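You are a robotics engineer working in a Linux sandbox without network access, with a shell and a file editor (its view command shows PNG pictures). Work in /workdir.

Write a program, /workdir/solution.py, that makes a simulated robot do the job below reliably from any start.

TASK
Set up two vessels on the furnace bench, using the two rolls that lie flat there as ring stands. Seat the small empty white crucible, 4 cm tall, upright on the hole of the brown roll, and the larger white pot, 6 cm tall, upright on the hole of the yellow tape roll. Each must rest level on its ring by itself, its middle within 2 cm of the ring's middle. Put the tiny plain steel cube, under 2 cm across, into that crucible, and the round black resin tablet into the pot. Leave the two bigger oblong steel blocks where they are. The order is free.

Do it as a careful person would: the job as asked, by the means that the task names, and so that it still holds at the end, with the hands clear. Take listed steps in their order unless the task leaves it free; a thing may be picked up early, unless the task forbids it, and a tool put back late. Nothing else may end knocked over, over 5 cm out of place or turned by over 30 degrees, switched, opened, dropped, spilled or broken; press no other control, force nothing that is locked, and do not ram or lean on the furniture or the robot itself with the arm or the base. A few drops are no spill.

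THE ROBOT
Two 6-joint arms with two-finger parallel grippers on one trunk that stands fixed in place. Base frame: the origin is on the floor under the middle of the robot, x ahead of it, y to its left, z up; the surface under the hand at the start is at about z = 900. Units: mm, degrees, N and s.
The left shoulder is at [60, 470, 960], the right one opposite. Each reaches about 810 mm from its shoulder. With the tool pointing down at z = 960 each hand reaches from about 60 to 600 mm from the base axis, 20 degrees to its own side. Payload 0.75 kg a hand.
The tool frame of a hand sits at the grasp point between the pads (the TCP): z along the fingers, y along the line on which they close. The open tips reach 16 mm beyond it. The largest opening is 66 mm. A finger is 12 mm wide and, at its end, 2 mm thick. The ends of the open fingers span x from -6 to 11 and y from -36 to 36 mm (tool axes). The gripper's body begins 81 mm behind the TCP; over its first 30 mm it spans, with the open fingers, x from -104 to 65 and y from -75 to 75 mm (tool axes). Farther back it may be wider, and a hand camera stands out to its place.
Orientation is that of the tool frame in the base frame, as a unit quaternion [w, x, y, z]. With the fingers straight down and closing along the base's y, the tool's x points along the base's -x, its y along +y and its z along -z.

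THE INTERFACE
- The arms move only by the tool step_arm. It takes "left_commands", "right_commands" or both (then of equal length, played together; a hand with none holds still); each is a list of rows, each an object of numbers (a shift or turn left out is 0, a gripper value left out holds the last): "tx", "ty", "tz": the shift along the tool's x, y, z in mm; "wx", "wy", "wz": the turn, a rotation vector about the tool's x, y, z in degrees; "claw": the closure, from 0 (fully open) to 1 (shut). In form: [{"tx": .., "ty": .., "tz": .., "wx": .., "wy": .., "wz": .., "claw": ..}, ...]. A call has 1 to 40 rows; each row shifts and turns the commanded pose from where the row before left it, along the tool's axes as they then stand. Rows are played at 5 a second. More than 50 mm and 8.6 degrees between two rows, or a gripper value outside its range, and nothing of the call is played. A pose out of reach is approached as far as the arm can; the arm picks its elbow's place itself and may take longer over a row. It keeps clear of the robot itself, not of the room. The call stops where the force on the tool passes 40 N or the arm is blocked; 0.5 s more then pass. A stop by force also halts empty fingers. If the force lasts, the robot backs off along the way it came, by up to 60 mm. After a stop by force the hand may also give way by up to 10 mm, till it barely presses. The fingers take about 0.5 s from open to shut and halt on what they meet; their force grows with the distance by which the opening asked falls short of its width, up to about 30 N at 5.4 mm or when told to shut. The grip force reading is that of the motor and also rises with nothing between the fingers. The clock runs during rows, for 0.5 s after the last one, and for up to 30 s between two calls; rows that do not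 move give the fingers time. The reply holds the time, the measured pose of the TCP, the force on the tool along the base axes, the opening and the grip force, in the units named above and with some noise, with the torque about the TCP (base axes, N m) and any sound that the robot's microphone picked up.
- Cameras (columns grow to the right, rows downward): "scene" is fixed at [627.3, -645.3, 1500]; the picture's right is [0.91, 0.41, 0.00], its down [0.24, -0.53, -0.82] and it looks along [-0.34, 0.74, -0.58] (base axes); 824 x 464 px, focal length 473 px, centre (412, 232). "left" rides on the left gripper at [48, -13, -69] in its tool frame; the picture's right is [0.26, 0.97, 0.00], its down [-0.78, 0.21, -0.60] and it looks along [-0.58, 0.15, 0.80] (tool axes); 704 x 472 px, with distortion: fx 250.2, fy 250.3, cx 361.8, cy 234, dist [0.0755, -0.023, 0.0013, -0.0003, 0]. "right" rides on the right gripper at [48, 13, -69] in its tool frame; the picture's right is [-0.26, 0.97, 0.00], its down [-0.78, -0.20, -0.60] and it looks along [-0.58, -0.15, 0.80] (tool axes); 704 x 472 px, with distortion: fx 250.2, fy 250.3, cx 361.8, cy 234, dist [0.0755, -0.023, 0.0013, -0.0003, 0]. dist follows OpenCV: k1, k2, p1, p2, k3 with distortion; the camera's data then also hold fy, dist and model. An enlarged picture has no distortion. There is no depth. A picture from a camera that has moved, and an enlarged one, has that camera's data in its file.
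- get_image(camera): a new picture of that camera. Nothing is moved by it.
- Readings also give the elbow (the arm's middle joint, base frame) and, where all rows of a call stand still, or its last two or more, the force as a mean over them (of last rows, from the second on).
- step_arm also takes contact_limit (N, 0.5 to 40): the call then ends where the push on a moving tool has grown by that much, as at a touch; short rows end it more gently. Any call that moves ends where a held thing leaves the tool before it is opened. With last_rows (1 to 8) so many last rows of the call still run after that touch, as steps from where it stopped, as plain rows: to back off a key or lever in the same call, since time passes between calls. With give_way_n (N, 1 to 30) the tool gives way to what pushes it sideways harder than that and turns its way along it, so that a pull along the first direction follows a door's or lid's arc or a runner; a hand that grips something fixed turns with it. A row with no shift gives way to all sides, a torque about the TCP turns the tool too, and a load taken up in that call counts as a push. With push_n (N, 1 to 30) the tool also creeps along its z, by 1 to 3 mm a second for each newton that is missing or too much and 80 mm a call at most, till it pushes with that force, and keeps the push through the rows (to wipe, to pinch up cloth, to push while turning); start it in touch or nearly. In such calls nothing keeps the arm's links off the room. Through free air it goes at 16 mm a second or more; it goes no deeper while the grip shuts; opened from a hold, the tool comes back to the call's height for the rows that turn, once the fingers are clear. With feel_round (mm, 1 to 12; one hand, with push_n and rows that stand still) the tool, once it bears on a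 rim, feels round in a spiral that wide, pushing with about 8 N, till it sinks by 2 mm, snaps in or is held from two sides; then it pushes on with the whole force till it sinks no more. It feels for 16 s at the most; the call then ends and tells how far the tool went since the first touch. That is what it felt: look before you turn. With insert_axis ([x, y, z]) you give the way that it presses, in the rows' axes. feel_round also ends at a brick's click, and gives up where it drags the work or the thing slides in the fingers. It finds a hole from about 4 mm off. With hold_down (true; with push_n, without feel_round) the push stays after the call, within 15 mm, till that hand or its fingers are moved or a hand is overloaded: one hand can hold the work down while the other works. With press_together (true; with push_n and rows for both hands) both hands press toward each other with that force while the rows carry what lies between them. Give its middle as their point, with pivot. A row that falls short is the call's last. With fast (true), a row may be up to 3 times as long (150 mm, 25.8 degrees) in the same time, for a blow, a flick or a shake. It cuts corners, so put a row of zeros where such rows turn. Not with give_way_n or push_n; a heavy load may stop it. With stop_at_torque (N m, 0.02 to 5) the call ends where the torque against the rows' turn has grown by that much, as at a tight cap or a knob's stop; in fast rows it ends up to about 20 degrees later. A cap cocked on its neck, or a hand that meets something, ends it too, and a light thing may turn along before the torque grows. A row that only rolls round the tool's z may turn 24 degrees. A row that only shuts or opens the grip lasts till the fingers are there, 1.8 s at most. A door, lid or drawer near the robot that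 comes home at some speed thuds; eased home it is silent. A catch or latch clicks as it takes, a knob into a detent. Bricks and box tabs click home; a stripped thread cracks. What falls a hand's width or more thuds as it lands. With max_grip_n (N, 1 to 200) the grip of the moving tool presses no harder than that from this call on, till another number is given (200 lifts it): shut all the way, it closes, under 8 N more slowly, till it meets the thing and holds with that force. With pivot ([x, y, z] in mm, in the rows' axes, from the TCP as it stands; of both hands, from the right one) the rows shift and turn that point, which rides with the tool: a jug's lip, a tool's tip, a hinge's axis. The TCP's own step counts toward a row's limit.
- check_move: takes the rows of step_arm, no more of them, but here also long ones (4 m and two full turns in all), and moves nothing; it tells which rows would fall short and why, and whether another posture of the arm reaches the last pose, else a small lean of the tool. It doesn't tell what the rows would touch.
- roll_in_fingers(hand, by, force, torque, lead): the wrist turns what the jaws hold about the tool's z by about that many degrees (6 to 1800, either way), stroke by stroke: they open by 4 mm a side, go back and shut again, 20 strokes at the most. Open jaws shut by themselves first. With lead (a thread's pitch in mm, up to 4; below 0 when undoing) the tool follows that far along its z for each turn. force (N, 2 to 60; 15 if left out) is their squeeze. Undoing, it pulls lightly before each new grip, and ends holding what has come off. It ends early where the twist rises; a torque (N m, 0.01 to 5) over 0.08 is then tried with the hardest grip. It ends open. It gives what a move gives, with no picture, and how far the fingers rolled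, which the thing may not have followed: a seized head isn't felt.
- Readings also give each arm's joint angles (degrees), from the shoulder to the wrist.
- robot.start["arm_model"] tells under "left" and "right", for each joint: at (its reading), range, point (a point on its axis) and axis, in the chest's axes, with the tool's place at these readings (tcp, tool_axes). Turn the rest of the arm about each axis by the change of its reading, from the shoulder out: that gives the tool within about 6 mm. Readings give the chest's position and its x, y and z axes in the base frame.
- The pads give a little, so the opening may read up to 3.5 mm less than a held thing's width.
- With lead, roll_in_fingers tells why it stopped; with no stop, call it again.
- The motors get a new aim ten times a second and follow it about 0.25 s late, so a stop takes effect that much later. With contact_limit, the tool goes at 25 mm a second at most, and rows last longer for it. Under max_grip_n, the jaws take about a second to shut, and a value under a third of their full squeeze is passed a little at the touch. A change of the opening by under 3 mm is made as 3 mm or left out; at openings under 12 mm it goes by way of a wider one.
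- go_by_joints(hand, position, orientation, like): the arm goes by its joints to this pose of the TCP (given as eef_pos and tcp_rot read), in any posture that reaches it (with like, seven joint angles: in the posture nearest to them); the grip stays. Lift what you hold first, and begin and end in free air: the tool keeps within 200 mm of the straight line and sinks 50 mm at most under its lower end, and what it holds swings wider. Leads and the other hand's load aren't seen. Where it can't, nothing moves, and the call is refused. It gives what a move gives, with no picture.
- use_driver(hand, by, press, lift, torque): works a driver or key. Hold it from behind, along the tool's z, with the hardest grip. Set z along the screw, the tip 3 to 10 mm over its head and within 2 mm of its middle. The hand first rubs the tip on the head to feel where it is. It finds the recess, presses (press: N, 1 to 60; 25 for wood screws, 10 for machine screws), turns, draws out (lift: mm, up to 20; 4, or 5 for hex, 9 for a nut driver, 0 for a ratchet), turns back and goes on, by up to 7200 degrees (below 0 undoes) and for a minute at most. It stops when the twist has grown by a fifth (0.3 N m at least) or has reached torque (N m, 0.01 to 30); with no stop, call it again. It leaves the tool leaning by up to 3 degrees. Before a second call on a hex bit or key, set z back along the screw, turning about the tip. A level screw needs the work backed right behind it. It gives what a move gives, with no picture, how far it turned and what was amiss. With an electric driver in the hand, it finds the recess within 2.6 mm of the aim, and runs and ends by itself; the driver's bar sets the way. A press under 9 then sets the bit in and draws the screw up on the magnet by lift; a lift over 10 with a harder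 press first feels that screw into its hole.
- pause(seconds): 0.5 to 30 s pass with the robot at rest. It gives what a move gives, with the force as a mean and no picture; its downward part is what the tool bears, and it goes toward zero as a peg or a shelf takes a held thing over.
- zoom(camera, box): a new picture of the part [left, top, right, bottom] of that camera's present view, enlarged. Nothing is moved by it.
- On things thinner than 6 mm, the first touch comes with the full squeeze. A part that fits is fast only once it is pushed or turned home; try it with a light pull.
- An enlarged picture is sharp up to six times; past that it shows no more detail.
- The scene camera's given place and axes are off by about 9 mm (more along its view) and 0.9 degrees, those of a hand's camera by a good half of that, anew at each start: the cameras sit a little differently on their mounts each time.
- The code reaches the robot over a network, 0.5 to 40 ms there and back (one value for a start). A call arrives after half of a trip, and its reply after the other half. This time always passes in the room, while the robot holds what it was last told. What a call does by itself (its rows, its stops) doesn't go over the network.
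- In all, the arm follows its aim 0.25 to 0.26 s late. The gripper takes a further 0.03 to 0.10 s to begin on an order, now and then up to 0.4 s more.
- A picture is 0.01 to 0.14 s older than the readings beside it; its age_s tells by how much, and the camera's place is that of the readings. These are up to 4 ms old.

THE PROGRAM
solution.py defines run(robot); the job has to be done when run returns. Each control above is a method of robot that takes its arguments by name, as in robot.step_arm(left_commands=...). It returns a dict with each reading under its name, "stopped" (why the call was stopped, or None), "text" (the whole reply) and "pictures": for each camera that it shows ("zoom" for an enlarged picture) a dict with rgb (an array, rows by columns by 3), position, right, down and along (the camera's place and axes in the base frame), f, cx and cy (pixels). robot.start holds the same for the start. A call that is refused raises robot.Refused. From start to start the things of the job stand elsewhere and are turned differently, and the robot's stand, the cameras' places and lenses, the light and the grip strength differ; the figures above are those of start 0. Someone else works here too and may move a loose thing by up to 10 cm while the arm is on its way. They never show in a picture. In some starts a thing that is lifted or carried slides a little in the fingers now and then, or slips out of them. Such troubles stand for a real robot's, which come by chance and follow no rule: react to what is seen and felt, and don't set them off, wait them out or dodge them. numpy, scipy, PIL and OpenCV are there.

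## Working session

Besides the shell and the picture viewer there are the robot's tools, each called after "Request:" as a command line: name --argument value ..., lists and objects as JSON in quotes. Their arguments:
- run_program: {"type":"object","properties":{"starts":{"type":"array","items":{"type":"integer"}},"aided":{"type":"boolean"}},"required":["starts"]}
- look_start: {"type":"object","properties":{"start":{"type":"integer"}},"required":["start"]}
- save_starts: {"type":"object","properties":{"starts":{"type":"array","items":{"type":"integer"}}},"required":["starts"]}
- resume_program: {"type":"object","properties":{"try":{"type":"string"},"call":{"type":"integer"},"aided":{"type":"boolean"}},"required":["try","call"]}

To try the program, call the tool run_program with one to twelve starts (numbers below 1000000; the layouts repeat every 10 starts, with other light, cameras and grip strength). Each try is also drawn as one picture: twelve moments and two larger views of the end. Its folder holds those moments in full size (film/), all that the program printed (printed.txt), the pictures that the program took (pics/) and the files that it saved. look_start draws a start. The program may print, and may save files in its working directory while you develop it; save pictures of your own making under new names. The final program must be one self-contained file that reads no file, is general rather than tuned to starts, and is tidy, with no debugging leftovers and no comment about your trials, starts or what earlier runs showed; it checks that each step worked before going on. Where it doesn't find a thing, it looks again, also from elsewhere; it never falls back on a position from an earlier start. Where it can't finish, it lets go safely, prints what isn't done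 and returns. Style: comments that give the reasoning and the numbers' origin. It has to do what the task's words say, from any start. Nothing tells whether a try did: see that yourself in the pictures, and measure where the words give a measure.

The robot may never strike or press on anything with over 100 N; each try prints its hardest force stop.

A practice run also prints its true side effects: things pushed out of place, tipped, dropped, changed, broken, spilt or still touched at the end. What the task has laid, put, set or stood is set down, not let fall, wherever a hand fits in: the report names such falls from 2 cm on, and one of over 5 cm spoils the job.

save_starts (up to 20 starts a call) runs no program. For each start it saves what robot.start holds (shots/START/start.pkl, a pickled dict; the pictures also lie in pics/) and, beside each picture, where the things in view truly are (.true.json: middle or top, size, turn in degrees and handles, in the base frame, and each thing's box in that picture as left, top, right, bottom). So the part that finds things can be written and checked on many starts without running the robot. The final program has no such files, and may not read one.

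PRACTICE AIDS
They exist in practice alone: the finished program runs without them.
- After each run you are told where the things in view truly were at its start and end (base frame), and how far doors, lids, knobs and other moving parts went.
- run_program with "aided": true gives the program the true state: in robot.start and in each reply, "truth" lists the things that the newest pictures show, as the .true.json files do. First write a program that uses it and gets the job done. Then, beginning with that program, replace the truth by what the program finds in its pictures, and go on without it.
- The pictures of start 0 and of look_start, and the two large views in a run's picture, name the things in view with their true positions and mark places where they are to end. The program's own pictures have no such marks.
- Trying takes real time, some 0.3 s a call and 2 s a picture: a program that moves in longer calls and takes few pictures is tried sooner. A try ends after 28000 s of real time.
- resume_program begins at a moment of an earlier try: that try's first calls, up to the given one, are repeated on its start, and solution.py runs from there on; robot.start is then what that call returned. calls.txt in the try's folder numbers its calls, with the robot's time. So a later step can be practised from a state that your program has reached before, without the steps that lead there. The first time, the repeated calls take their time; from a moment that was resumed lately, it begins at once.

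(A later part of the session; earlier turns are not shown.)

```bash
cd /workdir/runs; cut -c1-190 015_start23/trace.txt | awk '$1>=44 && $1<=62'; echo; cut -c1-170 015_start25/trace.txt | awk '$1>=32 && $1<=55' | cut -c1-150
```

```text
44 LOOK right 250 block 0.72/32; cube 0.32/71 | new [] | dtool [-0.4 0.2 0.3 0. -0. 0.]
45 MOVE right 29 to [493.2 -356.5 1054.9] az -45 t 15 miss [-0.3 -1.7 -3.3 0.2 0.7 0.1] q [58. 16. 107. 58.] F 26 
46 LOOK right 250 cube 0.62/47 | new [] | dtool [0.5 -0.3 -1.2 -0.1 -0.1 -0.]
47 MOVE right 5 to [462.7 -235. 1054.9] az -60 t 15 miss [1.3 0.2 -0. -0.1 -0.2 -0.2] q [61. 18. 99. 87.] F 22 
48 LOOK right 250 tablet 0.98/43; block 0.80/90 | new [] | dtool [-0. 1.5 1.2 0. -0. 0.1]
49 MOVE right 8 to [496.4 -390.2 992.1] az -75 t 15 miss [-0.5 0.3 -0.5 0.2 0.2 0.1] q [79. 18. 87. 78.] F 7 
50 LOOK right 250 cube 0.10/31 | new [] | dtool [-0. -0. -0.3 -0. -0. 0.]
51 MOVE right 29 to [466.5 -410.2 992.1] az 75 t 15 miss [-0.3 -0.1 1. 0.2 -0.3 -0.] q [84. -10. 89. -58.] F 18 
52 LOOK right 250 | new [] | dtool [0. -0. -0.2 0. -0. -0.]
53 MOVE right 11 to [405.7 -196.5 1011.] az 15 t 0 miss [0.1 0.9 2.1 0.1 -0.3 0.1] q [78. 3. 87. 24.] F 19 
54 LOOK right 250 yellow 1.00/12; tablet 0.95/91; block 0.82/102; second 0.81/151; cube 0.12/59? | new ['crucible'] | dtool [-1.3 0.9 -0.8 -0.2 0.1 -0.2]
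55 MOVE right 11 to [436.6 -273.3 1004.3] az 75 t 15 miss [0.4 -0.1 1.1 -0.2 0.3 -0.] q [73. -7. 98. -42.] F 4 
56 LOOK right 250 crucib 0.62/185 | new [] | dtool [0.5 -0.4 -0.5 -0. -0.1 0.]
57 MOVE right 8 to [415.3 -310. 1004.3] az 45 t 15 miss [-0.8 -0.4 0.4 0. -0.2 0.] q [105. 10. 64. -25.] F 18 
58 LOOK right 250 crucib 0.74/163; tablet 1.00/17; block 0.92/89 | new [] | dtool [0.3 0. 0.2 -0.3 0.4 -0.2]
59 LOOK scene 1729 brown 1.00/44; crucib 0.80/129 | new [] | dtool 
60 MOVE right 12 to [455.1 -208.1 992.1] az 105 t 15 miss [0.2 0.4 -0. 0.3 -0.6 0.2] q [66. -11. 93. -65.] F 24 
61 LOOK right 250 crucib 0.63/133; block 0.86/56 | new [] | dtool [0.4 -0.4 -0.2 0.3 -0.1 -0.]
61 ## right hand: the crucible to the brown roll
62 CLAW right 66.0 -> 65.6 0.1

32 MOVE right 1 to [439.7 -199.7 956.4] az -15 t 55 miss [0.3 1.3 1. 0.4 -0.1 0.2] q [110. -69. 56. 113.] F 7 
33 LOOK right 250 crucib 0.49/212 | new [] | dtool [0.1 0.1 -0.1 0. 0.2 0.]
33  true crucible [465.0, -211.0, 920.0] tilt 0 z [900.0, 940.0] est [467.3 -207. 920.5] lean 0.1
34 MOVE right 6 to [459.4 -204.9 942.1] az -15 t 55 miss [-1.4 -0.1 -0.8 -0.2 0.3 0.2] q [109. -71. 54. 114.] F 13 
35 MOVE right 1 to [459.4 -204.9 942.1] az -15 t 55 miss [0.4 -0.3 -0. -0.2 0.1 -0.2] q [109. -71. 54. 114.] F 13 
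36 LOOK right 250 crucib 0.58/256 | new [] | dtool [-0.1 0.1 -0.1 -0. 0. 0.]
36  true crucible [465.0, -211.0, 920.0] tilt 0 z [900.0, 940.0] est [467.3 -207.1 920.5] lean 0.1
37 CLAW right 0.0 -> 42.5 13.2
38 MOVE right 6 to [456.2 -203.9 967.5] az -15 t 55 miss [-0.3 -1. -3.5 -0.4 0.3 -0.1] q [107. -68. 56. 110.] F 10 
39 LOOK right 250 crucib 0.62/241 | new [] | dtool [-0. -0. -0. 0. 0. -0.]
39  true crucible [460.0, -211.0, 942.0] tilt 1 z [921.0, 962.0] est [462.2 -206.7 942.4] lean 0.3
39  held [0.9 0.1 -0.8 -0.2 0.1 0.4]
40 MOVE right 17 to [573.3 31.6 999.3] az 30 t 55 miss [-0.9 -1. -3.6 -0.7 0.2 -0.4] q [46. -28. 38. 35.] F 30 
41 LOOK right 250 brown 0.94/285; crucib 0.60/243 | new [] | dtool [1.3 -0.1 -0.7 0. -0.3 0.]
41  true crucible [578.0, 30.0, 973.0] tilt 1 z [953.0, 994.0] est [579.8 33.5 973.2] lean 0.7
41  held [1. 0. -0.8 -0.2 0.2 0.4]
42 MOVE right 2 to [576.2 33.1 989.3] az 30 t 55 miss [0.6 0.4 1.7 0.6 -0. -0.1] q [45. -27. 36. 35.] F 14 
43 LOOK right 250 brown 0.92/292; crucib 0.60/244 | new [] | dtool [0.2 0. -0.1 0. -0.1 -0.]
43  true crucible [581.0, 33.0, 969.0] tilt 0 z [949.0, 990.0] est [582.6 36.9 969.1] lean 0.5
43  held [1. 0. -0.9 -0.2 0.2 0.4]
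44 MOVE right 4 to [580. 35.2 972.3] az 30 t 55 miss [0.6 -0.5 -1.5 -0.2 0.3 -0.2] q [45. -28. 35. 36.] F 22 
45 LOOK right 250 brown 0.83/339; crucib 0.55/194 | new [] | dtool [-0. 0.3 -0.2 -0.1 0. -0.]
45  true crucible [585.0, 34.0, 949.0] tilt 1 z [929.0, 970.0] est [586.3 37.9 948.7] lean 0.5
45  held [1.1 0.1 -0.9 -0.2 0.2 0.3]
46 MOVE right 6 to [580.1 35. 957.3] az 30 t 55 miss [1.2 1.6 7. 0.1 -1.1 0.6] q [47. -30. 32. 37.] F 20 
48 LOOK right 250 crucib 0.39/177?; brown 0.67/330 | new [] | dtool [-0. -0.1 0.2 0.1 -0.1 0.]
48  true crucible [585.0, 35.0, 945.0] tilt 3 z [923.0, 966.0] est [588. 40.2 942.4] lean 1.2
48  held [1.1 0.1 -0.9 -0.2 0.2 0.3]
49 MOVE right 2 to [583.1 37.1 966.6] az 30 t 53 miss [0.3 -0.2 -1. 0.1 -0.1 0.1] q [41. -24. 38. 32.] F 30 
50 MOVE right 5 to [583.1 37.1 953.6] az 30 t 53 miss [1. 1. 9.7 0.2 -0.9 -0.] q [41. -25. 37. 33.] F 11 
52 LOOK right 250 brown 0.77/337; crucib 0.42/184 | new [] | dtool [-0.1 0. -0.1 0.1 -0. 0.]
52  true crucible [585.0, 35.0, 945.0] tilt 8 z [920.0, 969.0] est [586.9 39.4 947.5] lean 1.9
52  held [-3.1 -0.5 -6.1 0.3 -3.1 -1.1]
53 CLAW right 59.2 -> 59.0 0.2
54 MOVE right 9 to [553.1 19.4 991.3] az 30 t 54 miss [0.2 0.3 -8.8 -1. 0.3 0.2] q [57. -29. 34. 38.] F 30 
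55 LOOK right 250 brown 0.88/262; crucib 0.56/145 | new [] | dtool [0.9 1.2 0. -0.1 0. 0.1]
55  true crucible [585.0, 35.0, 944.0] tilt 9 z [920.0, 969.0] est [587.9 40.2 944.6] lean 6.3
55 ## left hand: the crucible to the brown roll
```

```bash
cd /workdir/runs; cut -c1-190 015_start23/trace.txt | awk '$1<=44' | grep -v held
```

```text
0 LOOK scene 637 | new ['yellow roll', 'brown roll', 'pot', 'tablet', 'block', 'second block', 'stud', 'second stud', 'cube'] | dtool 
1 LOOK scene 1464 yellow 0.99/129; brown 0.98/160; tablet 0.93/73; block 0.86/92; second 0.85/81; cube 0.70/54 | new ['crucible'] | dtool 
2 LOOK scene 1760 yellow 0.99/254; brown 0.98/196; pot 0.64/33; tablet 0.86/87; block 0.88/111; second 0.86/97 | new [] | dtool 
3 LOOK scene 2109 yellow 0.96/124; pot 0.90/226; stud 0.78/103; second 0.79/85 | new [] | dtool 
3 LOOK left 250 pot 0.97/99; stud 0.57/61; second 0.87/53 | new [] | dtool [1.5 4.9 2.1 2.8 1.1 0.4]
3 LOOK right 250 cube 0.38/13; brown 0.85/13; crucib 0.64/76; tablet 0.95/20; block 0.80/40; second 0.79/47 | new [] | dtool [3.7 4. -0.5 -0.4 -2.6 1.5]
3 ## right hand: the cube to the crucible
4 MOVE left 4 to [220. 470. 1120.] az -0 t 0 miss [-1.6 0.1 1.3 -0.1 -0.7 -0.2] q [111. -3. 105. 2.] F 11 
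5 CLAW right 38.0 -> 38.0 0.0
6 MOVE right 27 to [510.4 -255.1 958.2] az 161 t 35 miss [-0.2 0.4 -0.8 0.4 0.4 -0.1] q [ 94. -33. 55. -106.] F 6 
7 LOOK right 250 brown 1.00/36; block 0.81/79; cube 0.84/45 | new [] | dtool [1.3 -0.1 2.6 -1.2 -0.4 0.2]
7  true cube [541.0, -267.0, 907.0] tilt 0 z [900.0, 914.0] est [544.5 -267.6 907.5] lean 0.0
8 MOVE right 5 to [522.5 -258.9 941.8] az 158 t 35 miss [0.8 1.6 0.6 0.1 -0.1 0.2] q [ 93. -34. 53. -103.] F 17 
9 LOOK right 250 brown 1.00/17; cube 0.80/60 | new [] | dtool [0.4 -0.5 0.2 -0.2 -0. -0.]
9  true cube [541.0, -267.0, 907.0] tilt 0 z [900.0, 914.0] est [544.8 -267.9 907.9] lean 0.0
10 MOVE right 6 to [536.1 -264.5 921.2] az 158 t 35 miss [0.7 0.3 0.4 0.1 -0.3 -0.3] q [ 92. -35. 50. -102.] F 15 
11 LOOK right 250 cube 0.93/87 | new [] | dtool [0.1 -0.8 0.6 -0.1 0. 0.]
11  true cube [541.0, -267.0, 907.0] tilt 0 z [900.0, 914.0] est [545.1 -268.2 907.8] lean 0.0
12 CLAW right 0.0 -> 15.3 12.5
13 MOVE right 6 to [534.2 -263.3 947.1] az 158 t 35 miss [-1.3 -0.4 -7.3 -0.5 1. -0.4] q [ 90. -33. 54. -104.] F 10 
14 LOOK right 250 brown 1.00/8; cube 0.84/67 | new [] | dtool [-0.1 0. -0. 0. -0. -0.]
14  true cube [537.0, -266.0, 925.0] tilt 0 z [918.0, 932.0] est [540.6 -267.5 924.6] lean 1.6
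15 MOVE right 26 to [434.3 -286. 987.6] az 45 t 0 miss [1.1 -0.2 0.1 0.3 -0.3 -0.1] q [88. 3. 81. -18.] F 20 
16 LOOK right 250 crucib 0.56/176; block 0.87/100; cube 0.92/52 | new [] | dtool [0.5 0.1 0.2 -0.1 0.1 0.2]
16  true crucible [429.0, -288.0, 920.0] tilt 0 z [900.0, 940.0] est [432.2 -288. 920.4] lean 0.0
16  true cube [432.0, -286.0, 972.0] tilt 34 z [961.0, 983.0] est [436.7 -285.5 970.3] lean 34.0
17 MOVE right 3 to [434.3 -285.8 977.7] az 45 t 0 miss [-0.6 -0.3 1.9 0.2 -0.1 0.2] q [90. 3. 79. -18.] F 8 
18 LOOK right 250 crucib 0.71/170; block 0.93/90; cube 0.94/53 | new [] | dtool [0.1 -0.1 0.3 -0.2 0. 0.1]
18  true crucible [429.0, -288.0, 920.0] tilt 0 z [900.0, 940.0] est [432.3 -288. 920.4] lean 0.0
18  true cube [430.0, -286.0, 963.0] tilt 34 z [952.0, 974.0] est [434.8 -285.5 962.4] lean 34.2
19 MOVE right 1 to [434.4 -285.9 977.8] az 45 t 0 miss [-0.2 -0.1 1.1 0.1 -0.1 0.2] q [90. 3. 79. -18.] F 15 
20 LOOK right 250 crucib 0.66/174; block 0.93/90; cube 0.94/53 | new [] | dtool [0.1 -0. 0.2 -0.1 0. 0.]
20  true crucible [429.0, -288.0, 920.0] tilt 0 z [900.0, 940.0] est [432.3 -288.1 920.5] lean 0.0
20  true cube [430.0, -286.0, 963.0] tilt 35 z [952.0, 974.0] est [435.5 -285.1 961.7] lean 34.8
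21 MOVE right 6 to [434.4 -286. 952.] az 45 t 0 miss [-0.1 -0.1 0.6 0.3 -0.1 -0.4] q [93. 4. 74. -17.] F 7 
22 LOOK right 250 crucib 0.60/198; block 0.93/68; cube 0.97/31 | new [] | dtool [-0.1 -0.2 -0.3 -0.1 0.1 -0.]
22  true crucible [429.0, -288.0, 920.0] tilt 0 z [900.0, 940.0] est [432.3 -288. 920.5] lean 0.0
22  true cube [430.0, -286.0, 936.0] tilt 35 z [925.0, 947.0] est [434.9 -285.5 935.8] lean 35.1
23 MOVE right 3 to [434.5 -285.9 946.] az 45 t 0 miss [0. -0.5 0.4 0. 0.1 0.] q [94. 3. 73. -18.] F 6 
24 CLAW right 18.8 -> 18.3 0.0
25 CLAW right 7.0 -> 8.4 0.0
26 MOVE right 9 to [434.2 -285.4 989.9] az 45 t 0 miss [-0.6 -0.9 -1.2 0.1 0.2 -0.2] q [88. 4. 81. -18.] F 10 
27 LOOK right 250 crucib 0.57/185; block 0.91/99 | new [] | dtool [0.3 -0.1 0.5 0.2 0.1 -0.]
27  true crucible [429.0, -288.0, 920.0] tilt 0 z [900.0, 940.0] est [432.5 -287.9 920.5] lean 0.1
27  INSIDE cube 1 votes 1
27 ## right hand: the crucible to the brown roll
28 CLAW right 66.0 -> 65.8 0.0
29 MOVE right 14 to [444.1 -331.3 968.] az 105 t 55 miss [-1.4 1. -1.4 0.1 0.1 -0.3] q [ 98. 55. 88. -120.] F 16 
30 LOOK right 250 yellow 0.57/76; brown 0.91/46; pot 0.57/44; crucib 0.52/189; tablet 0.42/24; block 0.62/13; second 0.63/19; stud 0.68/22 | new [] | dtool [0.9 -0.7 0.6 -0.5 0.5 -0.6]
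30  true crucible [429.0, -288.0, 920.0] tilt 0 z [900.0, 940.0] est [432.3 -287.2 920.7] lean 0.0
31 MOVE right 5 to [439.6 -314.9 956.6] az 105 t 55 miss [0.1 -0.4 -0.2 0.1 0. 0.3] q [ 99. 56. 86. -122.] F 7 
32 LOOK right 250 yellow 0.72/68; brown 0.93/42; pot 0.86/21; crucib 0.54/211; block 0.82/11; second 0.12/8; stud 0.59/22 | new [] | dtool [0. -0. -0.2 -0. 0.1 -0.1]
32  true crucible [429.0, -288.0, 920.0] tilt 0 z [900.0, 940.0] est [432.2 -287.3 920.7] lean 0.0
33 MOVE right 6 to [434.3 -295.2 942.3] az 105 t 55 miss [-1. -0. -1.8 -0.2 0. 0.1] q [102. 57. 82. -123.] F 6 
34 MOVE right 1 to [434.3 -295.2 942.3] az 105 t 55 miss [-0.8 0.5 0.3 0.1 0.2 0.4] q [101. 57. 83. -123.] F 10 
35 LOOK right 250 yellow 0.75/20; brown 0.73/37; pot 0.83/12; crucib 0.48/253; block 0.90/10; stud 0.46/13 | new [] | dtool [-0. 0. -0.1 -0.1 0.1 -0.1]
35  true crucible [429.0, -288.0, 920.0] tilt 0 z [900.0, 940.0] est [432.1 -287.4 920.7] lean 0.0
36 CLAW right 0.0 -> 44.8 16.6
37 ## the crucible has slipped out of the fingers
38 LOOK scene 1690 yellow 1.00/27; brown 1.00/75; tablet 0.97/32; block 0.94/49; second 0.81/74 | new [] | dtool 
39 MOVE right 12 to [457.7 -247.9 992.1] az 105 t 15 miss [0.8 1.3 -0.9 0.5 -0.1 0.1] q [73. -11. 90. -68.] F 20 
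40 LOOK right 250 | new ['cube'] | dtool [0.3 0. -0.2 0. -0.1 0.]
41 MOVE right 6 to [439. -325.3 992.1] az 75 t 15 miss [0.5 1. -2. -0.1 0.1 0.] q [83. -8. 92. -47.] F 21 
42 LOOK right 250 | new [] | dtool [0.2 0.1 0. -0. -0.1 0.]
43 MOVE right 6 to [429.7 -190.5 983.6] az 105 t 30 miss [-0.4 0.2 2.7 0.4 -0.3 -0.1] q [64. -22. 102. -57.] F 24 
44 LOOK right 250 block 0.72/32; cube 0.32/71 | new [] | dtool [-0.4 0.2 0.3 0. -0. 0.]
```

```bash
cd /workdir; ls; wc -l src/*.py; cat src/1_geometry.py src/2_models.py
```

```text
dev
pics
runs
shots
solution.py
src
src_bak1
src_bak2
src_bak3
start0
v
  228 src/1_geometry.py
  249 src/2_models.py
  546 src/3_sight.py
  263 src/4_motion.py
  546 src/5_job.py
 1832 total
"""Seat a crucible and a pot on two rolls; put a steel cube into one and a tablet into the other.

The arm's readings are several degrees and millimetres off, and its force reading is mostly
friction, so the work is done by sight:

* Every thing is a small solid of known size whose edges are fitted to the pictures.
* One Kalman filter holds the places of the things together with the errors of the arms and the
  cameras. Each picture improves all of them.
* Grips and ways are chosen afresh from what is seen, clear of the furniture and the other things.
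* Each step is checked in a picture; one that failed is planned again from the new state.

Units are mm, degrees and N. A pose is a 4 x 4 matrix, in the base frame unless said otherwise.
"""
import collections
import copy
import itertools

import cv2
import numpy as np
from scipy.sparse.csgraph import dijkstra
from scipy.spatial.transform import Rotation

BENCH_Z = 900.0
UP = np.array([0.0, 0.0, 1.0])


class Mishap(Exception):
    """A step did not go as planned."""


# ---------------------------------------------------------------------------------------------
# Poses. These functions also work on stacks of poses.
# ---------------------------------------------------------------------------------------------

def shift(offset):
    offset = np.asarray(offset, float)
    T = np.zeros(offset.shape[:-1] + (4, 4)) + np.eye(4)
    T[..., :3, 3] = offset
    return T


def turn(vector):
    """The pose that turns by a rotation vector."""
    vector = np.radians(np.asarray(vector, float))
    T = shift(np.zeros(vector.shape))
    T[..., :3, :3] = Rotation.from_rotvec(vector.reshape(-1, 3)).as_matrix().reshape(
        vector.shape + (3,))
    return T


def about(axis, angle):
    return turn(np.multiply.outer(angle, np.eye(3)["xyz".index(axis)]))


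def place(T):
    return T[..., :3, 3]


def apply(T, points):
    return points @ np.swapaxes(T[..., :3, :3], -1, -2) + T[..., None, :3, 3]


def nudge(T, step):
    """T shifted by step[:3] and turned about its own origin by step[3:], in the parent's axes."""
    step = np.asarray(step, float)
    moved = turn(step[..., 3:]) @ T
    moved[..., :3, 3] = place(T) + step[..., :3]
    return moved


def difference(A, B):
    """The step that nudges B into A."""
    R = A[..., :3, :3] @ np.swapaxes(B[..., :3, :3], -1, -2)
    vector = Rotation.from_matrix(R.reshape(-1, 3, 3)).as_rotvec(degrees=True)
    return np.concatenate([place(A) - place(B), vector.reshape(R.shape[:-1])], -1)


def heading(azimuth, tilt):
    """The tool pointing down and leaning by tilt toward azimuth; the fingers close level."""
    return about("z", azimuth) @ about("y", 180.0 - np.asarray(tilt, float))


def lean(T):
    """How far the z axis of a pose is from upright."""
    return np.degrees(np.arccos(np.clip(T[..., 2, 2], -1, 1)))


def azimuth_of(T):
    """The azimuth of a tool pose, or the yaw of an upright thing: both have a level y axis."""
    return np.degrees(np.arctan2(-T[..., 0, 1], T[..., 1, 1]))


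def line(A, B, pace):
    """Poses on the straight way from A (left out) to B, at most `pace` mm or 6 degrees apart."""
    step = difference(B, A)
    count = int(max(norm(step[:3]) / pace, norm(step[3:]) / 6)) + 1
    return nudge(A, np.outer(np.arange(1, count + 1) / count, step))


def grid(*axes):
    return np.stack(np.meshgrid(*axes, indexing="ij"), -1).reshape(-1, len(axes)).astype(float)


inv = np.linalg.inv


def norm(vectors):
    return np.linalg.norm(vectors, axis=-1)


# ---------------------------------------------------------------------------------------------
# Solids: they give edges to look for, hide what is behind them and are kept clear of.
# ---------------------------------------------------------------------------------------------

def circle(radius, z, corners=32):
    angle = np.arange(corners) * 2 * np.pi / corners
    return np.c_[radius * np.cos(angle), radius * np.sin(angle), np.full(corners, float(z))]


def rectangle(x0, x1, y0, y1, z):
    return np.array([[x0, y0, z], [x1, y0, z], [x1, y1, z], [x0, y1, z]], float)


class Solid:
    """A convex body stacked from polygons, with sample points every `pitch` along its edges.

    An edge's polarity is +1 where the picture is brighter outside it, -1 where it is brighter
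    inside, 0 where that depends on the light. `outline` and `rim` give it for the silhouette and
    for the last polygon; `marks` are further (polygon, polarity) edges on the top face. Without
    a `foot`, the first polygon is no edge: the solid goes on into another there.
    """

    def __init__(self, rings, pitch, outline=0, rim=0, marks=(), creases=True, foot=True):
        rings = np.array(rings, float)
        levels, n = rings.shape[:2]
        self.rings, self.outline = rings, outline
        self.middle = rings.mean((0, 1))
        self.radius = norm(rings - self.middle).max()
        sides = [rings[[k, k, k + 1, k + 1], [i, (i + 1) % n, (i + 1) % n, i]]
                 for k in range(levels - 1) for i in range(n)]
        faces = [rings[0], *sides, rings[-1]]
        centres = np.array([f.mean(0) for f in faces])
        normals = np.array([np.cross(f - c, np.roll(f, -1, 0) - c).sum(0)
                            for f, c in zip(faces, centres)])
        normals *= (np.sign((normals * (centres - self.middle)).sum(1)) / norm(normals))[:, None]
        self.normals, self.offsets = normals, (normals * centres).sum(1)
        top = len(faces) - 1

        def face(k, i):
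            return 0 if k < 0 else top if k == levels - 1 else 1 + k * n + i % n

        edges = [(rings[k, i], rings[k, (i + 1) % n], face(k - 1, i), face(k, i),
                  rim * (k == levels - 1)) for k in range(not foot, levels) for i in range(n)]
        edges += [(rings[k, i], rings[k + 1, i], face(k, i - 1), face(k, i), 0)
                  for k in range(levels - 1) for i in range(n)]
        edges += [(a, b, top, top, polarity) for ring, polarity in marks
                  for a, b in zip(ring, np.roll(ring, -1, 0))]
        samples = []
        for a, b, one, other, polarity in edges:
            count = max(1, round(norm(b - a) / pitch))
            samples += [(a + (j + 0.5) / count * (b - a), (b - a) / count, (one, other), polarity)
                        for j in range(count)]
        self.points, self.steps, self.faces, self.polarity = map(np.array, zip(*samples))
        is_mark = self.faces[:, 0] == self.faces[:, 1]
        self.sharp = is_mark | creases & (normals[self.faces].prod(1).sum(1) < 0.7)
        # Outward is away from the middle of the top face for its edges, else from the body's.
        on_top = (self.faces == top).any(1)
        self.outward = self.points - np.where(on_top[:, None], centres[-1], self.middle)

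    def edges_from(self, eye):
        """Indices and polarities of the samples on the silhouette and on visible creases."""
        facing = (self.normals @ eye > self.offsets)[self.faces]
        silhouette = facing[:, 0] != facing[:, 1]
        index = np.flatnonzero(silhouette | self.sharp & facing[:, 0])
        polarity = np.where(facing[:, 1], self.polarity, 0) + self.outline * silhouette
        return index, polarity[index]

    def hides(self, eye, points, grow):
        """Which of the sight lines from the eye to the points pass through the grown solid."""
        near = self.normals @ eye - self.offsets - grow
        far = points @ self.normals.T - self.offsets - grow
        crossing = near / (near - far + 1e-9)
        enter = np.where((near > 0) & (far <= 0), crossing, 0).max(-1)
        leave = np.where((near <= 0) & (far > 0), crossing, 1).min(-1)
        return (enter < leave) & ~((near > 0) & (far > 0)).any(-1)

    def skin(self, spacing):
        """Points spread over the surface; the corners are among them."""
        caps = self.rings[[0, -1]].mean(1, keepdims=True) + 0 * self.rings[0]
        rings, cloud = [caps[0], *self.rings, caps[1]], []
        for low, high in zip(rings, rings[1:]):
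            for t in np.linspace(0, 1, 2 + int(norm(high - low).max() / spacing)):
                ring = low + t * (high - low)
                for a, b in zip(ring, np.roll(ring, -1, 0)):
                    cloud.append(np.linspace(a, b, 1 + int(norm(b - a) / spacing), False))
        cloud = np.concatenate([*self.rings, *cloud])
        return cloud[np.unique(cloud // (0.6 * spacing), axis=0, return_index=True)[1]]


class Box(Solid):
    wall = None

    def __init__(self, x0, x1, y0, y1, z0, z1, pitch=6.0):
        super().__init__([rectangle(x0, x1, y0, y1, z0), rectangle(x0, x1, y0, y1, z1)], pitch)
        self.half, self.heights = np.array([x1 - x0, y1 - y0, z1 - z0]) / 2, (z0, z1)

    def distance(self, points):
        gap = np.abs(points - self.middle) - self.half
        return norm(np.maximum(gap, 0)) + np.minimum(gap.max(-1), 0)


class Round(Solid):
    """A turned body with a profile of (radius, z); with a wall thickness, an open cup."""

    def __init__(self, profile, wall=None, marks=(), pitch=0.7, **looks):
        self.radii, self.heights = np.array(profile, float).T
        self.wall = wall
        marks = [(circle(radius, self.heights[-1]), polarity) for radius, polarity in marks]
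        super().__init__([circle(*level) for level in profile], pitch, marks=marks, **looks)

    def distance(self, points):
        z = points[..., 2]
        side = norm(points[..., :2]) - np.interp(z, self.heights, self.radii)
        if self.wall:
            side = np.maximum(side, -side - self.wall)
        end = np.maximum(z - self.heights[-1], self.heights[0] - z)
        return (np.hypot(np.maximum(side, 0), np.maximum(end, 0))
                + np.minimum(np.maximum(side, end), 0))


# ---------------------------------------------------------------------------------------------
# What there is. The sizes were measured in enlarged pictures. A thing's frame sits in the middle
# of its foot.
# ---------------------------------------------------------------------------------------------

class Body:
    """Solids that move as one. Its pose is `base`, nudged by six numbers of the filter."""

    def __init__(self, name, solids, rests=(), colour=None, tolerance=0.2, base=None, holder=None):
        self.name, self.solids = name, solids
        self.variants = [solids]    # a box is modelled upright, once for each way round
        self.rests = list(rests)    # the ways it can lie on the bench
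        self.colour = colour        # test on the logarithm of its top's colour over the bench's
        self.tolerance = tolerance  # how well its edges match the model
        self.count = 25             # how many of its edge samples have errors of their own
        self.base = base            # None while its place is unknown
        self.holder = holder        # the arm in whose tool frame `base` is given
        self.doubted = False        # the last picture that should have shown it did not
        self.handled = False        # it may since have come to lie on top of something
        self.last_seen = None       # where to search first when it is missing
        self.searched = 0           # for each place on the bench, how often it was sought there
        self.vessel = None          # the vessel that it may have got into
        self.votes = 0              # pictures that show it in there, less those that do not
        self.slot = None

    @property
    def shape(self):
        return self.solids[0]

    @property
    def height(self):
        return self.shape.rings[-1, 0, 2]

    @property
    def inside(self):
        return self.base is None and self.votes > 0

    @property
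    def missing(self):
        return not self.holder and not self.inside and (self.base is None or self.doubted)


def turned(rest, step, span=180):
    return list(about("z", np.arange(0, span, step)) @ rest)


def on_its_side(shape):
    """The pose of a round thing that lies on the line from its widest place to the one below."""
    (r0, r1), (z0, z1) = shape.radii[-3:][:2], shape.heights[-3:][:2]
    T = about("y", 90 - np.degrees(np.arctan2(r1 - r0, z1 - z0)))
    T = shift(-apply(T, shape.middle[None])[0]) @ T
    return shift(-apply(T, shape.rings)[..., 2].min() * UP) @ T


def is_yellow(c):
    return min(c[0], c[1]) - c[2] > 0.4


def is_brown(c):
    return c[0] - c[1] > 0.04 and not is_yellow(c)


def is_grey(c):
    return np.ptp(c) < 0.4


def is_white(c):
    return is_grey(c) and c.mean() > -0.15


def is_black(c):
    return is_grey(c) and c.mean() < -0.28


# The crucible is as wide as the brown roll's hole 15 mm above its foot. The pot's foot is wider
# than the tape's hole. The floors of both vessels are 6 mm thick.
SINKS = {("crucible", "brown roll"): 15}
FLOOR = 6


def make_things():
    """The loose things, the easiest to recognise first: each find rules out places for the next."""
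    upright = [np.eye(4)]
    block = Box(-20, 20, -15, 15, 0, 16, 0.7)
    stud = Round([(13, 0), (13, 77)])
    cubes = [[Box(-x / 2, x / 2, -y / 2, y / 2, 0, z, 0.7)]
             for z, y, x in itertools.permutations((14, 16, 18))]
    pot = Round([(27.75, 0), (32, 60)], wall=3, rim=-1, marks=[(29, 1)])
    crucible = Round([(12.9, 0), (20.1, 14), (22.4, 38.5), (22.2, 40)], wall=2.5, rim=-1,
                     marks=[(19.9, 1)])
    things = [
        Body("yellow roll", [Round([(45, 0), (45, 50)], marks=[(24, 1)])], upright, is_yellow),
        Body("brown roll", [Round([(50, 0), (50, 40)], marks=[(22, -1), (19.5, 1)])], upright,
             is_brown),
        Body("pot", [pot], upright, is_white),
        Body("crucible", [crucible], upright, is_white, tolerance=0.35),
        Body("tablet", [Round([(18, 0), (18, 22)], outline=1)], upright, is_black),
        Body("block", [block], turned(np.eye(4), 10), is_grey, tolerance=0.3),
        Body("second block", [block], turned(np.eye(4), 10), is_grey, tolerance=0.3),
        Body("stud", [stud], upright, is_grey, tolerance=0.5),
        Body("second stud", [stud], upright, is_grey, tolerance=0.5),
        Body("cube", cubes[0], turned(np.eye(4), 15), is_grey, tolerance=0.3),
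    ]
    things[-1].variants = cubes
    return {thing.name: thing for thing in things}


def make_furniture():
    """Bench, furnace and oven, from the bench's front edge in line with the furnace's middle.

    The first body has the edges that are sharp enough to look for; the second has the parts that
    are only to be kept clear of.
    """
    plain = [Box(0, 650, -685, 1460, -30, 0),        # bench top
             Box(260, 580, -380, 140, 0, 12),        # furnace: base plate,
             Box(270, 526, -375, -150, 12, 122),     # control box,
             Box(329, 556, -125, 125, 190, 250),     # chamber,
             Box(328, 329, -45, 45, 198, 245),       # warning label,
             Box(331, 531, -100, 100, 250, 280),     # lid
             Box(200, 618, 390, 850, 15, 496),       # oven: housing,
             Box(180, 200, 390, 850, 118, 496)]      # door
    rough = [Box(307, 540, -120, 120, 12, 190),      # quench pot and the chamber's legs
             Box(253, 330, -47, 47, 175, 191),       # handle of the drop gate
             Box(312, 330, -68, 68, 170, 196),       # drop gate
             Box(340, 380, -20, 20, 280, 325),       # knob of the lid
             Box(243, 270, -219, -185, 49, 83),      # heat switch
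             Box(100, 220, -630, -375, 0, 30),       # fire brick
             Box(136, 180, 427, 443, 253, 362),      # oven: handle,
             Box(172, 200, 650, 810, 44, 80),        # dials,
             Box(260, 310, 362, 390, 0, 40),         # fixing bracket
             Box(120, 650, 850, 1460, 0, 500)]       # whatever stands beyond the oven
    return Body("furniture", plain, list(about("z", np.arange(-6.0, 7, 2))), tolerance=2.0), rough


# The hand, in the tool frame. A finger is a wedge, 10 mm wide and 2 mm thick at its end, given
# here for the shut hand; it only touches things with its last few millimetres.
TIP = np.array([3.0, 0.0, 16.0])
MAX_OPENING = 66.0
FINGER_TIP = Solid([rectangle(-15.6, 15.6, 3.8, 18.4, -22), rectangle(-1.95, 7.9, 0, 1.9, 16)],
                   pitch=0.7, outline=1, creases=False, foot=False)
FINGER_ROOT = Solid([rectangle(-20, 20, 8, 38, -81), rectangle(-28, 29, 5, 37, -48),
                     rectangle(-15.6, 15.6, 3.8, 18.4, -22)], pitch=6.0)
HAND_CAMERA = Box(32, 70, -30, 30, -112, -62)
HAND_PARTS = [Box(-32, 32, -76, 76, -112, -81),      # rail
              Box(-108, -32, -26, 26, -140, -81),    # unused camera and its bracket
              Box(-34, 34, -34, 34, -225, -112)]     # motors, up to the wrist
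MIRROR = np.diag([1.0, -1.0, 1.0, 1.0])


def finger_frames(opening):
    return [side @ shift([0, opening / 2, 0]) for side in (np.eye(4), MIRROR)]


# ---------------------------------------------------------------------------------------------
# The arm: waist, shoulder, elbow, and a roll-pitch-roll wrist.
# ---------------------------------------------------------------------------------------------

# From robot.start["arm_model"]; the upper arm is cranked forward by atan(60 / 300).
UPPER_ARM, FOREARM, WRIST_TO_TCP, CRANK = 305.85, 300.0, 199.8, 11.23
LINK = Box(-40, 40, -40, 40, -30, 330, pitch=50)

# The filter's numbers for one arm, and how large they may be. The joints' zeros are off, most of
# all in the wrist; the links sag under their weight; the camera sits askew on the hand. What
# this does not explain is called play, and is forgotten as the arm moves on.
ZEROS, SAG, STAND, PLAY, MOUNT = (slice(0, 6), slice(6, 9), slice(9, 12), slice(12, 18),
                                  slice(18, 24))
ARM_SPREAD = np.array([1, 1, 1, 3, 2.5, 2, 0.6, 0.6, 0.6, 5, 5, 5,
                       1.2, 1.2, 1.2, 0.3, 0.3, 0.3, 4, 4, 4, 0.35, 0.35, 0.35])


# A joint stops short of its command by its friction, around an offset from the arm's weight
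# (degrees, from readings after moves in both directions). Both are adapted after each move.
FRICTION = np.array([0.15, 0.88, 0.47, 0.18, 0.28, 0.15])
DROOP = np.array([0, -0.3, -0.2, 0, 0, 0])


class Arm:
    """Kinematics and present readings. Both arms' joints are counted as the right one's are."""

    def __init__(self, name, start):
        self.name = name
        self.shoulder = np.add(start["chest position"], start["arm_model"][name]["point"][1])
        self.side = np.sign(self.shoulder[1])
        self.read(start)
        self.mount = inv(self.forward(self.joints)) @ camera_pose(start["pictures"][name])
        self.command = self.joints.copy()  # where the motors were last told to go
        self.friction, self.droop = FRICTION.copy(), DROOP.copy()
        self.load, self.gripped = None, 0.0  # what it holds, and the opening when it took that
        self.slot = None

    def read(self, reply):
        T = shift(reply[self.name + "_eef_pos"])
        T[:3, :3] = Rotation.from_quat(np.roll(reply[self.name + "_tcp_rot"], -1)).as_matrix()
        self.joints = self.inverse(T)
        self.opening = reply[self.name + "_opening"]

    def links(self, q):
        """Poses at the shoulder, the elbow and the TCP, each with z along its link."""
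        upper = shift(self.shoulder) @ about("z", q[..., 0]) @ about("y", q[..., 1] + CRANK)
        fore = upper @ shift(UPPER_ARM * UP) @ about("y", q[..., 2] - CRANK)
        wrist = about("z", q[..., 3]) @ about("y", q[..., 4]) @ about("z", q[..., 5])
        return upper, fore, fore @ shift(FOREARM * UP) @ wrist @ shift(WRIST_TO_TCP * UP)

    def forward(self, q):
        return self.links(q)[2]

    def inverse(self, T):
        """Joints with the elbow up and the wrist bent down; out of reach, with a straight arm."""
        wrist = place(T) - WRIST_TO_TCP * T[..., :3, 2] - self.shoulder
        span = np.clip(norm(wrist), 10, UPPER_ARM + FOREARM)

        def corner(a, b):
            return np.degrees(np.arccos(np.clip((a * a + span ** 2 - b * b) / (2 * a * span),
                                                -1, 1)))

        waist = np.degrees(np.arctan2(wrist[..., 1], wrist[..., 0]))
        slope = np.degrees(np.arctan2(norm(wrist[..., :2]), wrist[..., 2]))
        shoulder = slope - corner(UPPER_ARM, FOREARM) - CRANK
        forearm = slope + corner(FOREARM, UPPER_ARM)
        W = about("y", -forearm) @ about("z", -waist) @ T
        last = np.degrees([np.arctan2(W[..., 1, 2], W[..., 0, 2]), np.radians(lean(W)),
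                           np.arctan2(W[..., 2, 1], -W[..., 2, 0])])
        return np.stack([waist, shoulder, forearm - shoulder, *last], -1)

    def joint_errors(self, q, errors):
        """Wrong zeros, and a sag that grows with the lever of each link's weight."""
        upper = np.sin(np.radians(q[..., 1] + CRANK))
        fore = np.sin(np.radians(q[..., 1] + q[..., 2]))
        hand = np.sin(np.radians(q[..., 1] + q[..., 2] + q[..., 4]))
        sag = errors[..., SAG] * np.stack([upper + (fore + hand) / 2, fore + hand / 2, hand], -1)
        return errors[..., ZEROS] + sag @ np.eye(6)[[1, 2, 4]]

    def true_pose(self, q, errors):
        T = self.forward(q + self.joint_errors(q, errors))
        return shift(errors[..., STAND]) @ nudge(T, errors[..., PLAY])

    def joints_for(self, T, errors):
        """The joint readings at which the tool truly is at T."""
        q = self.inverse(nudge(shift(-errors[STAND]) @ T, -errors[PLAY]))
        return q - self.joint_errors(q - self.joint_errors(q, errors), errors)


def camera_pose(picture):
    T = shift(picture["position"])
    u, _, v = np.linalg.svd(np.array([picture["right"], picture["down"], picture["along"]]).T)
    T[:3, :3] = u @ v
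    return T
```

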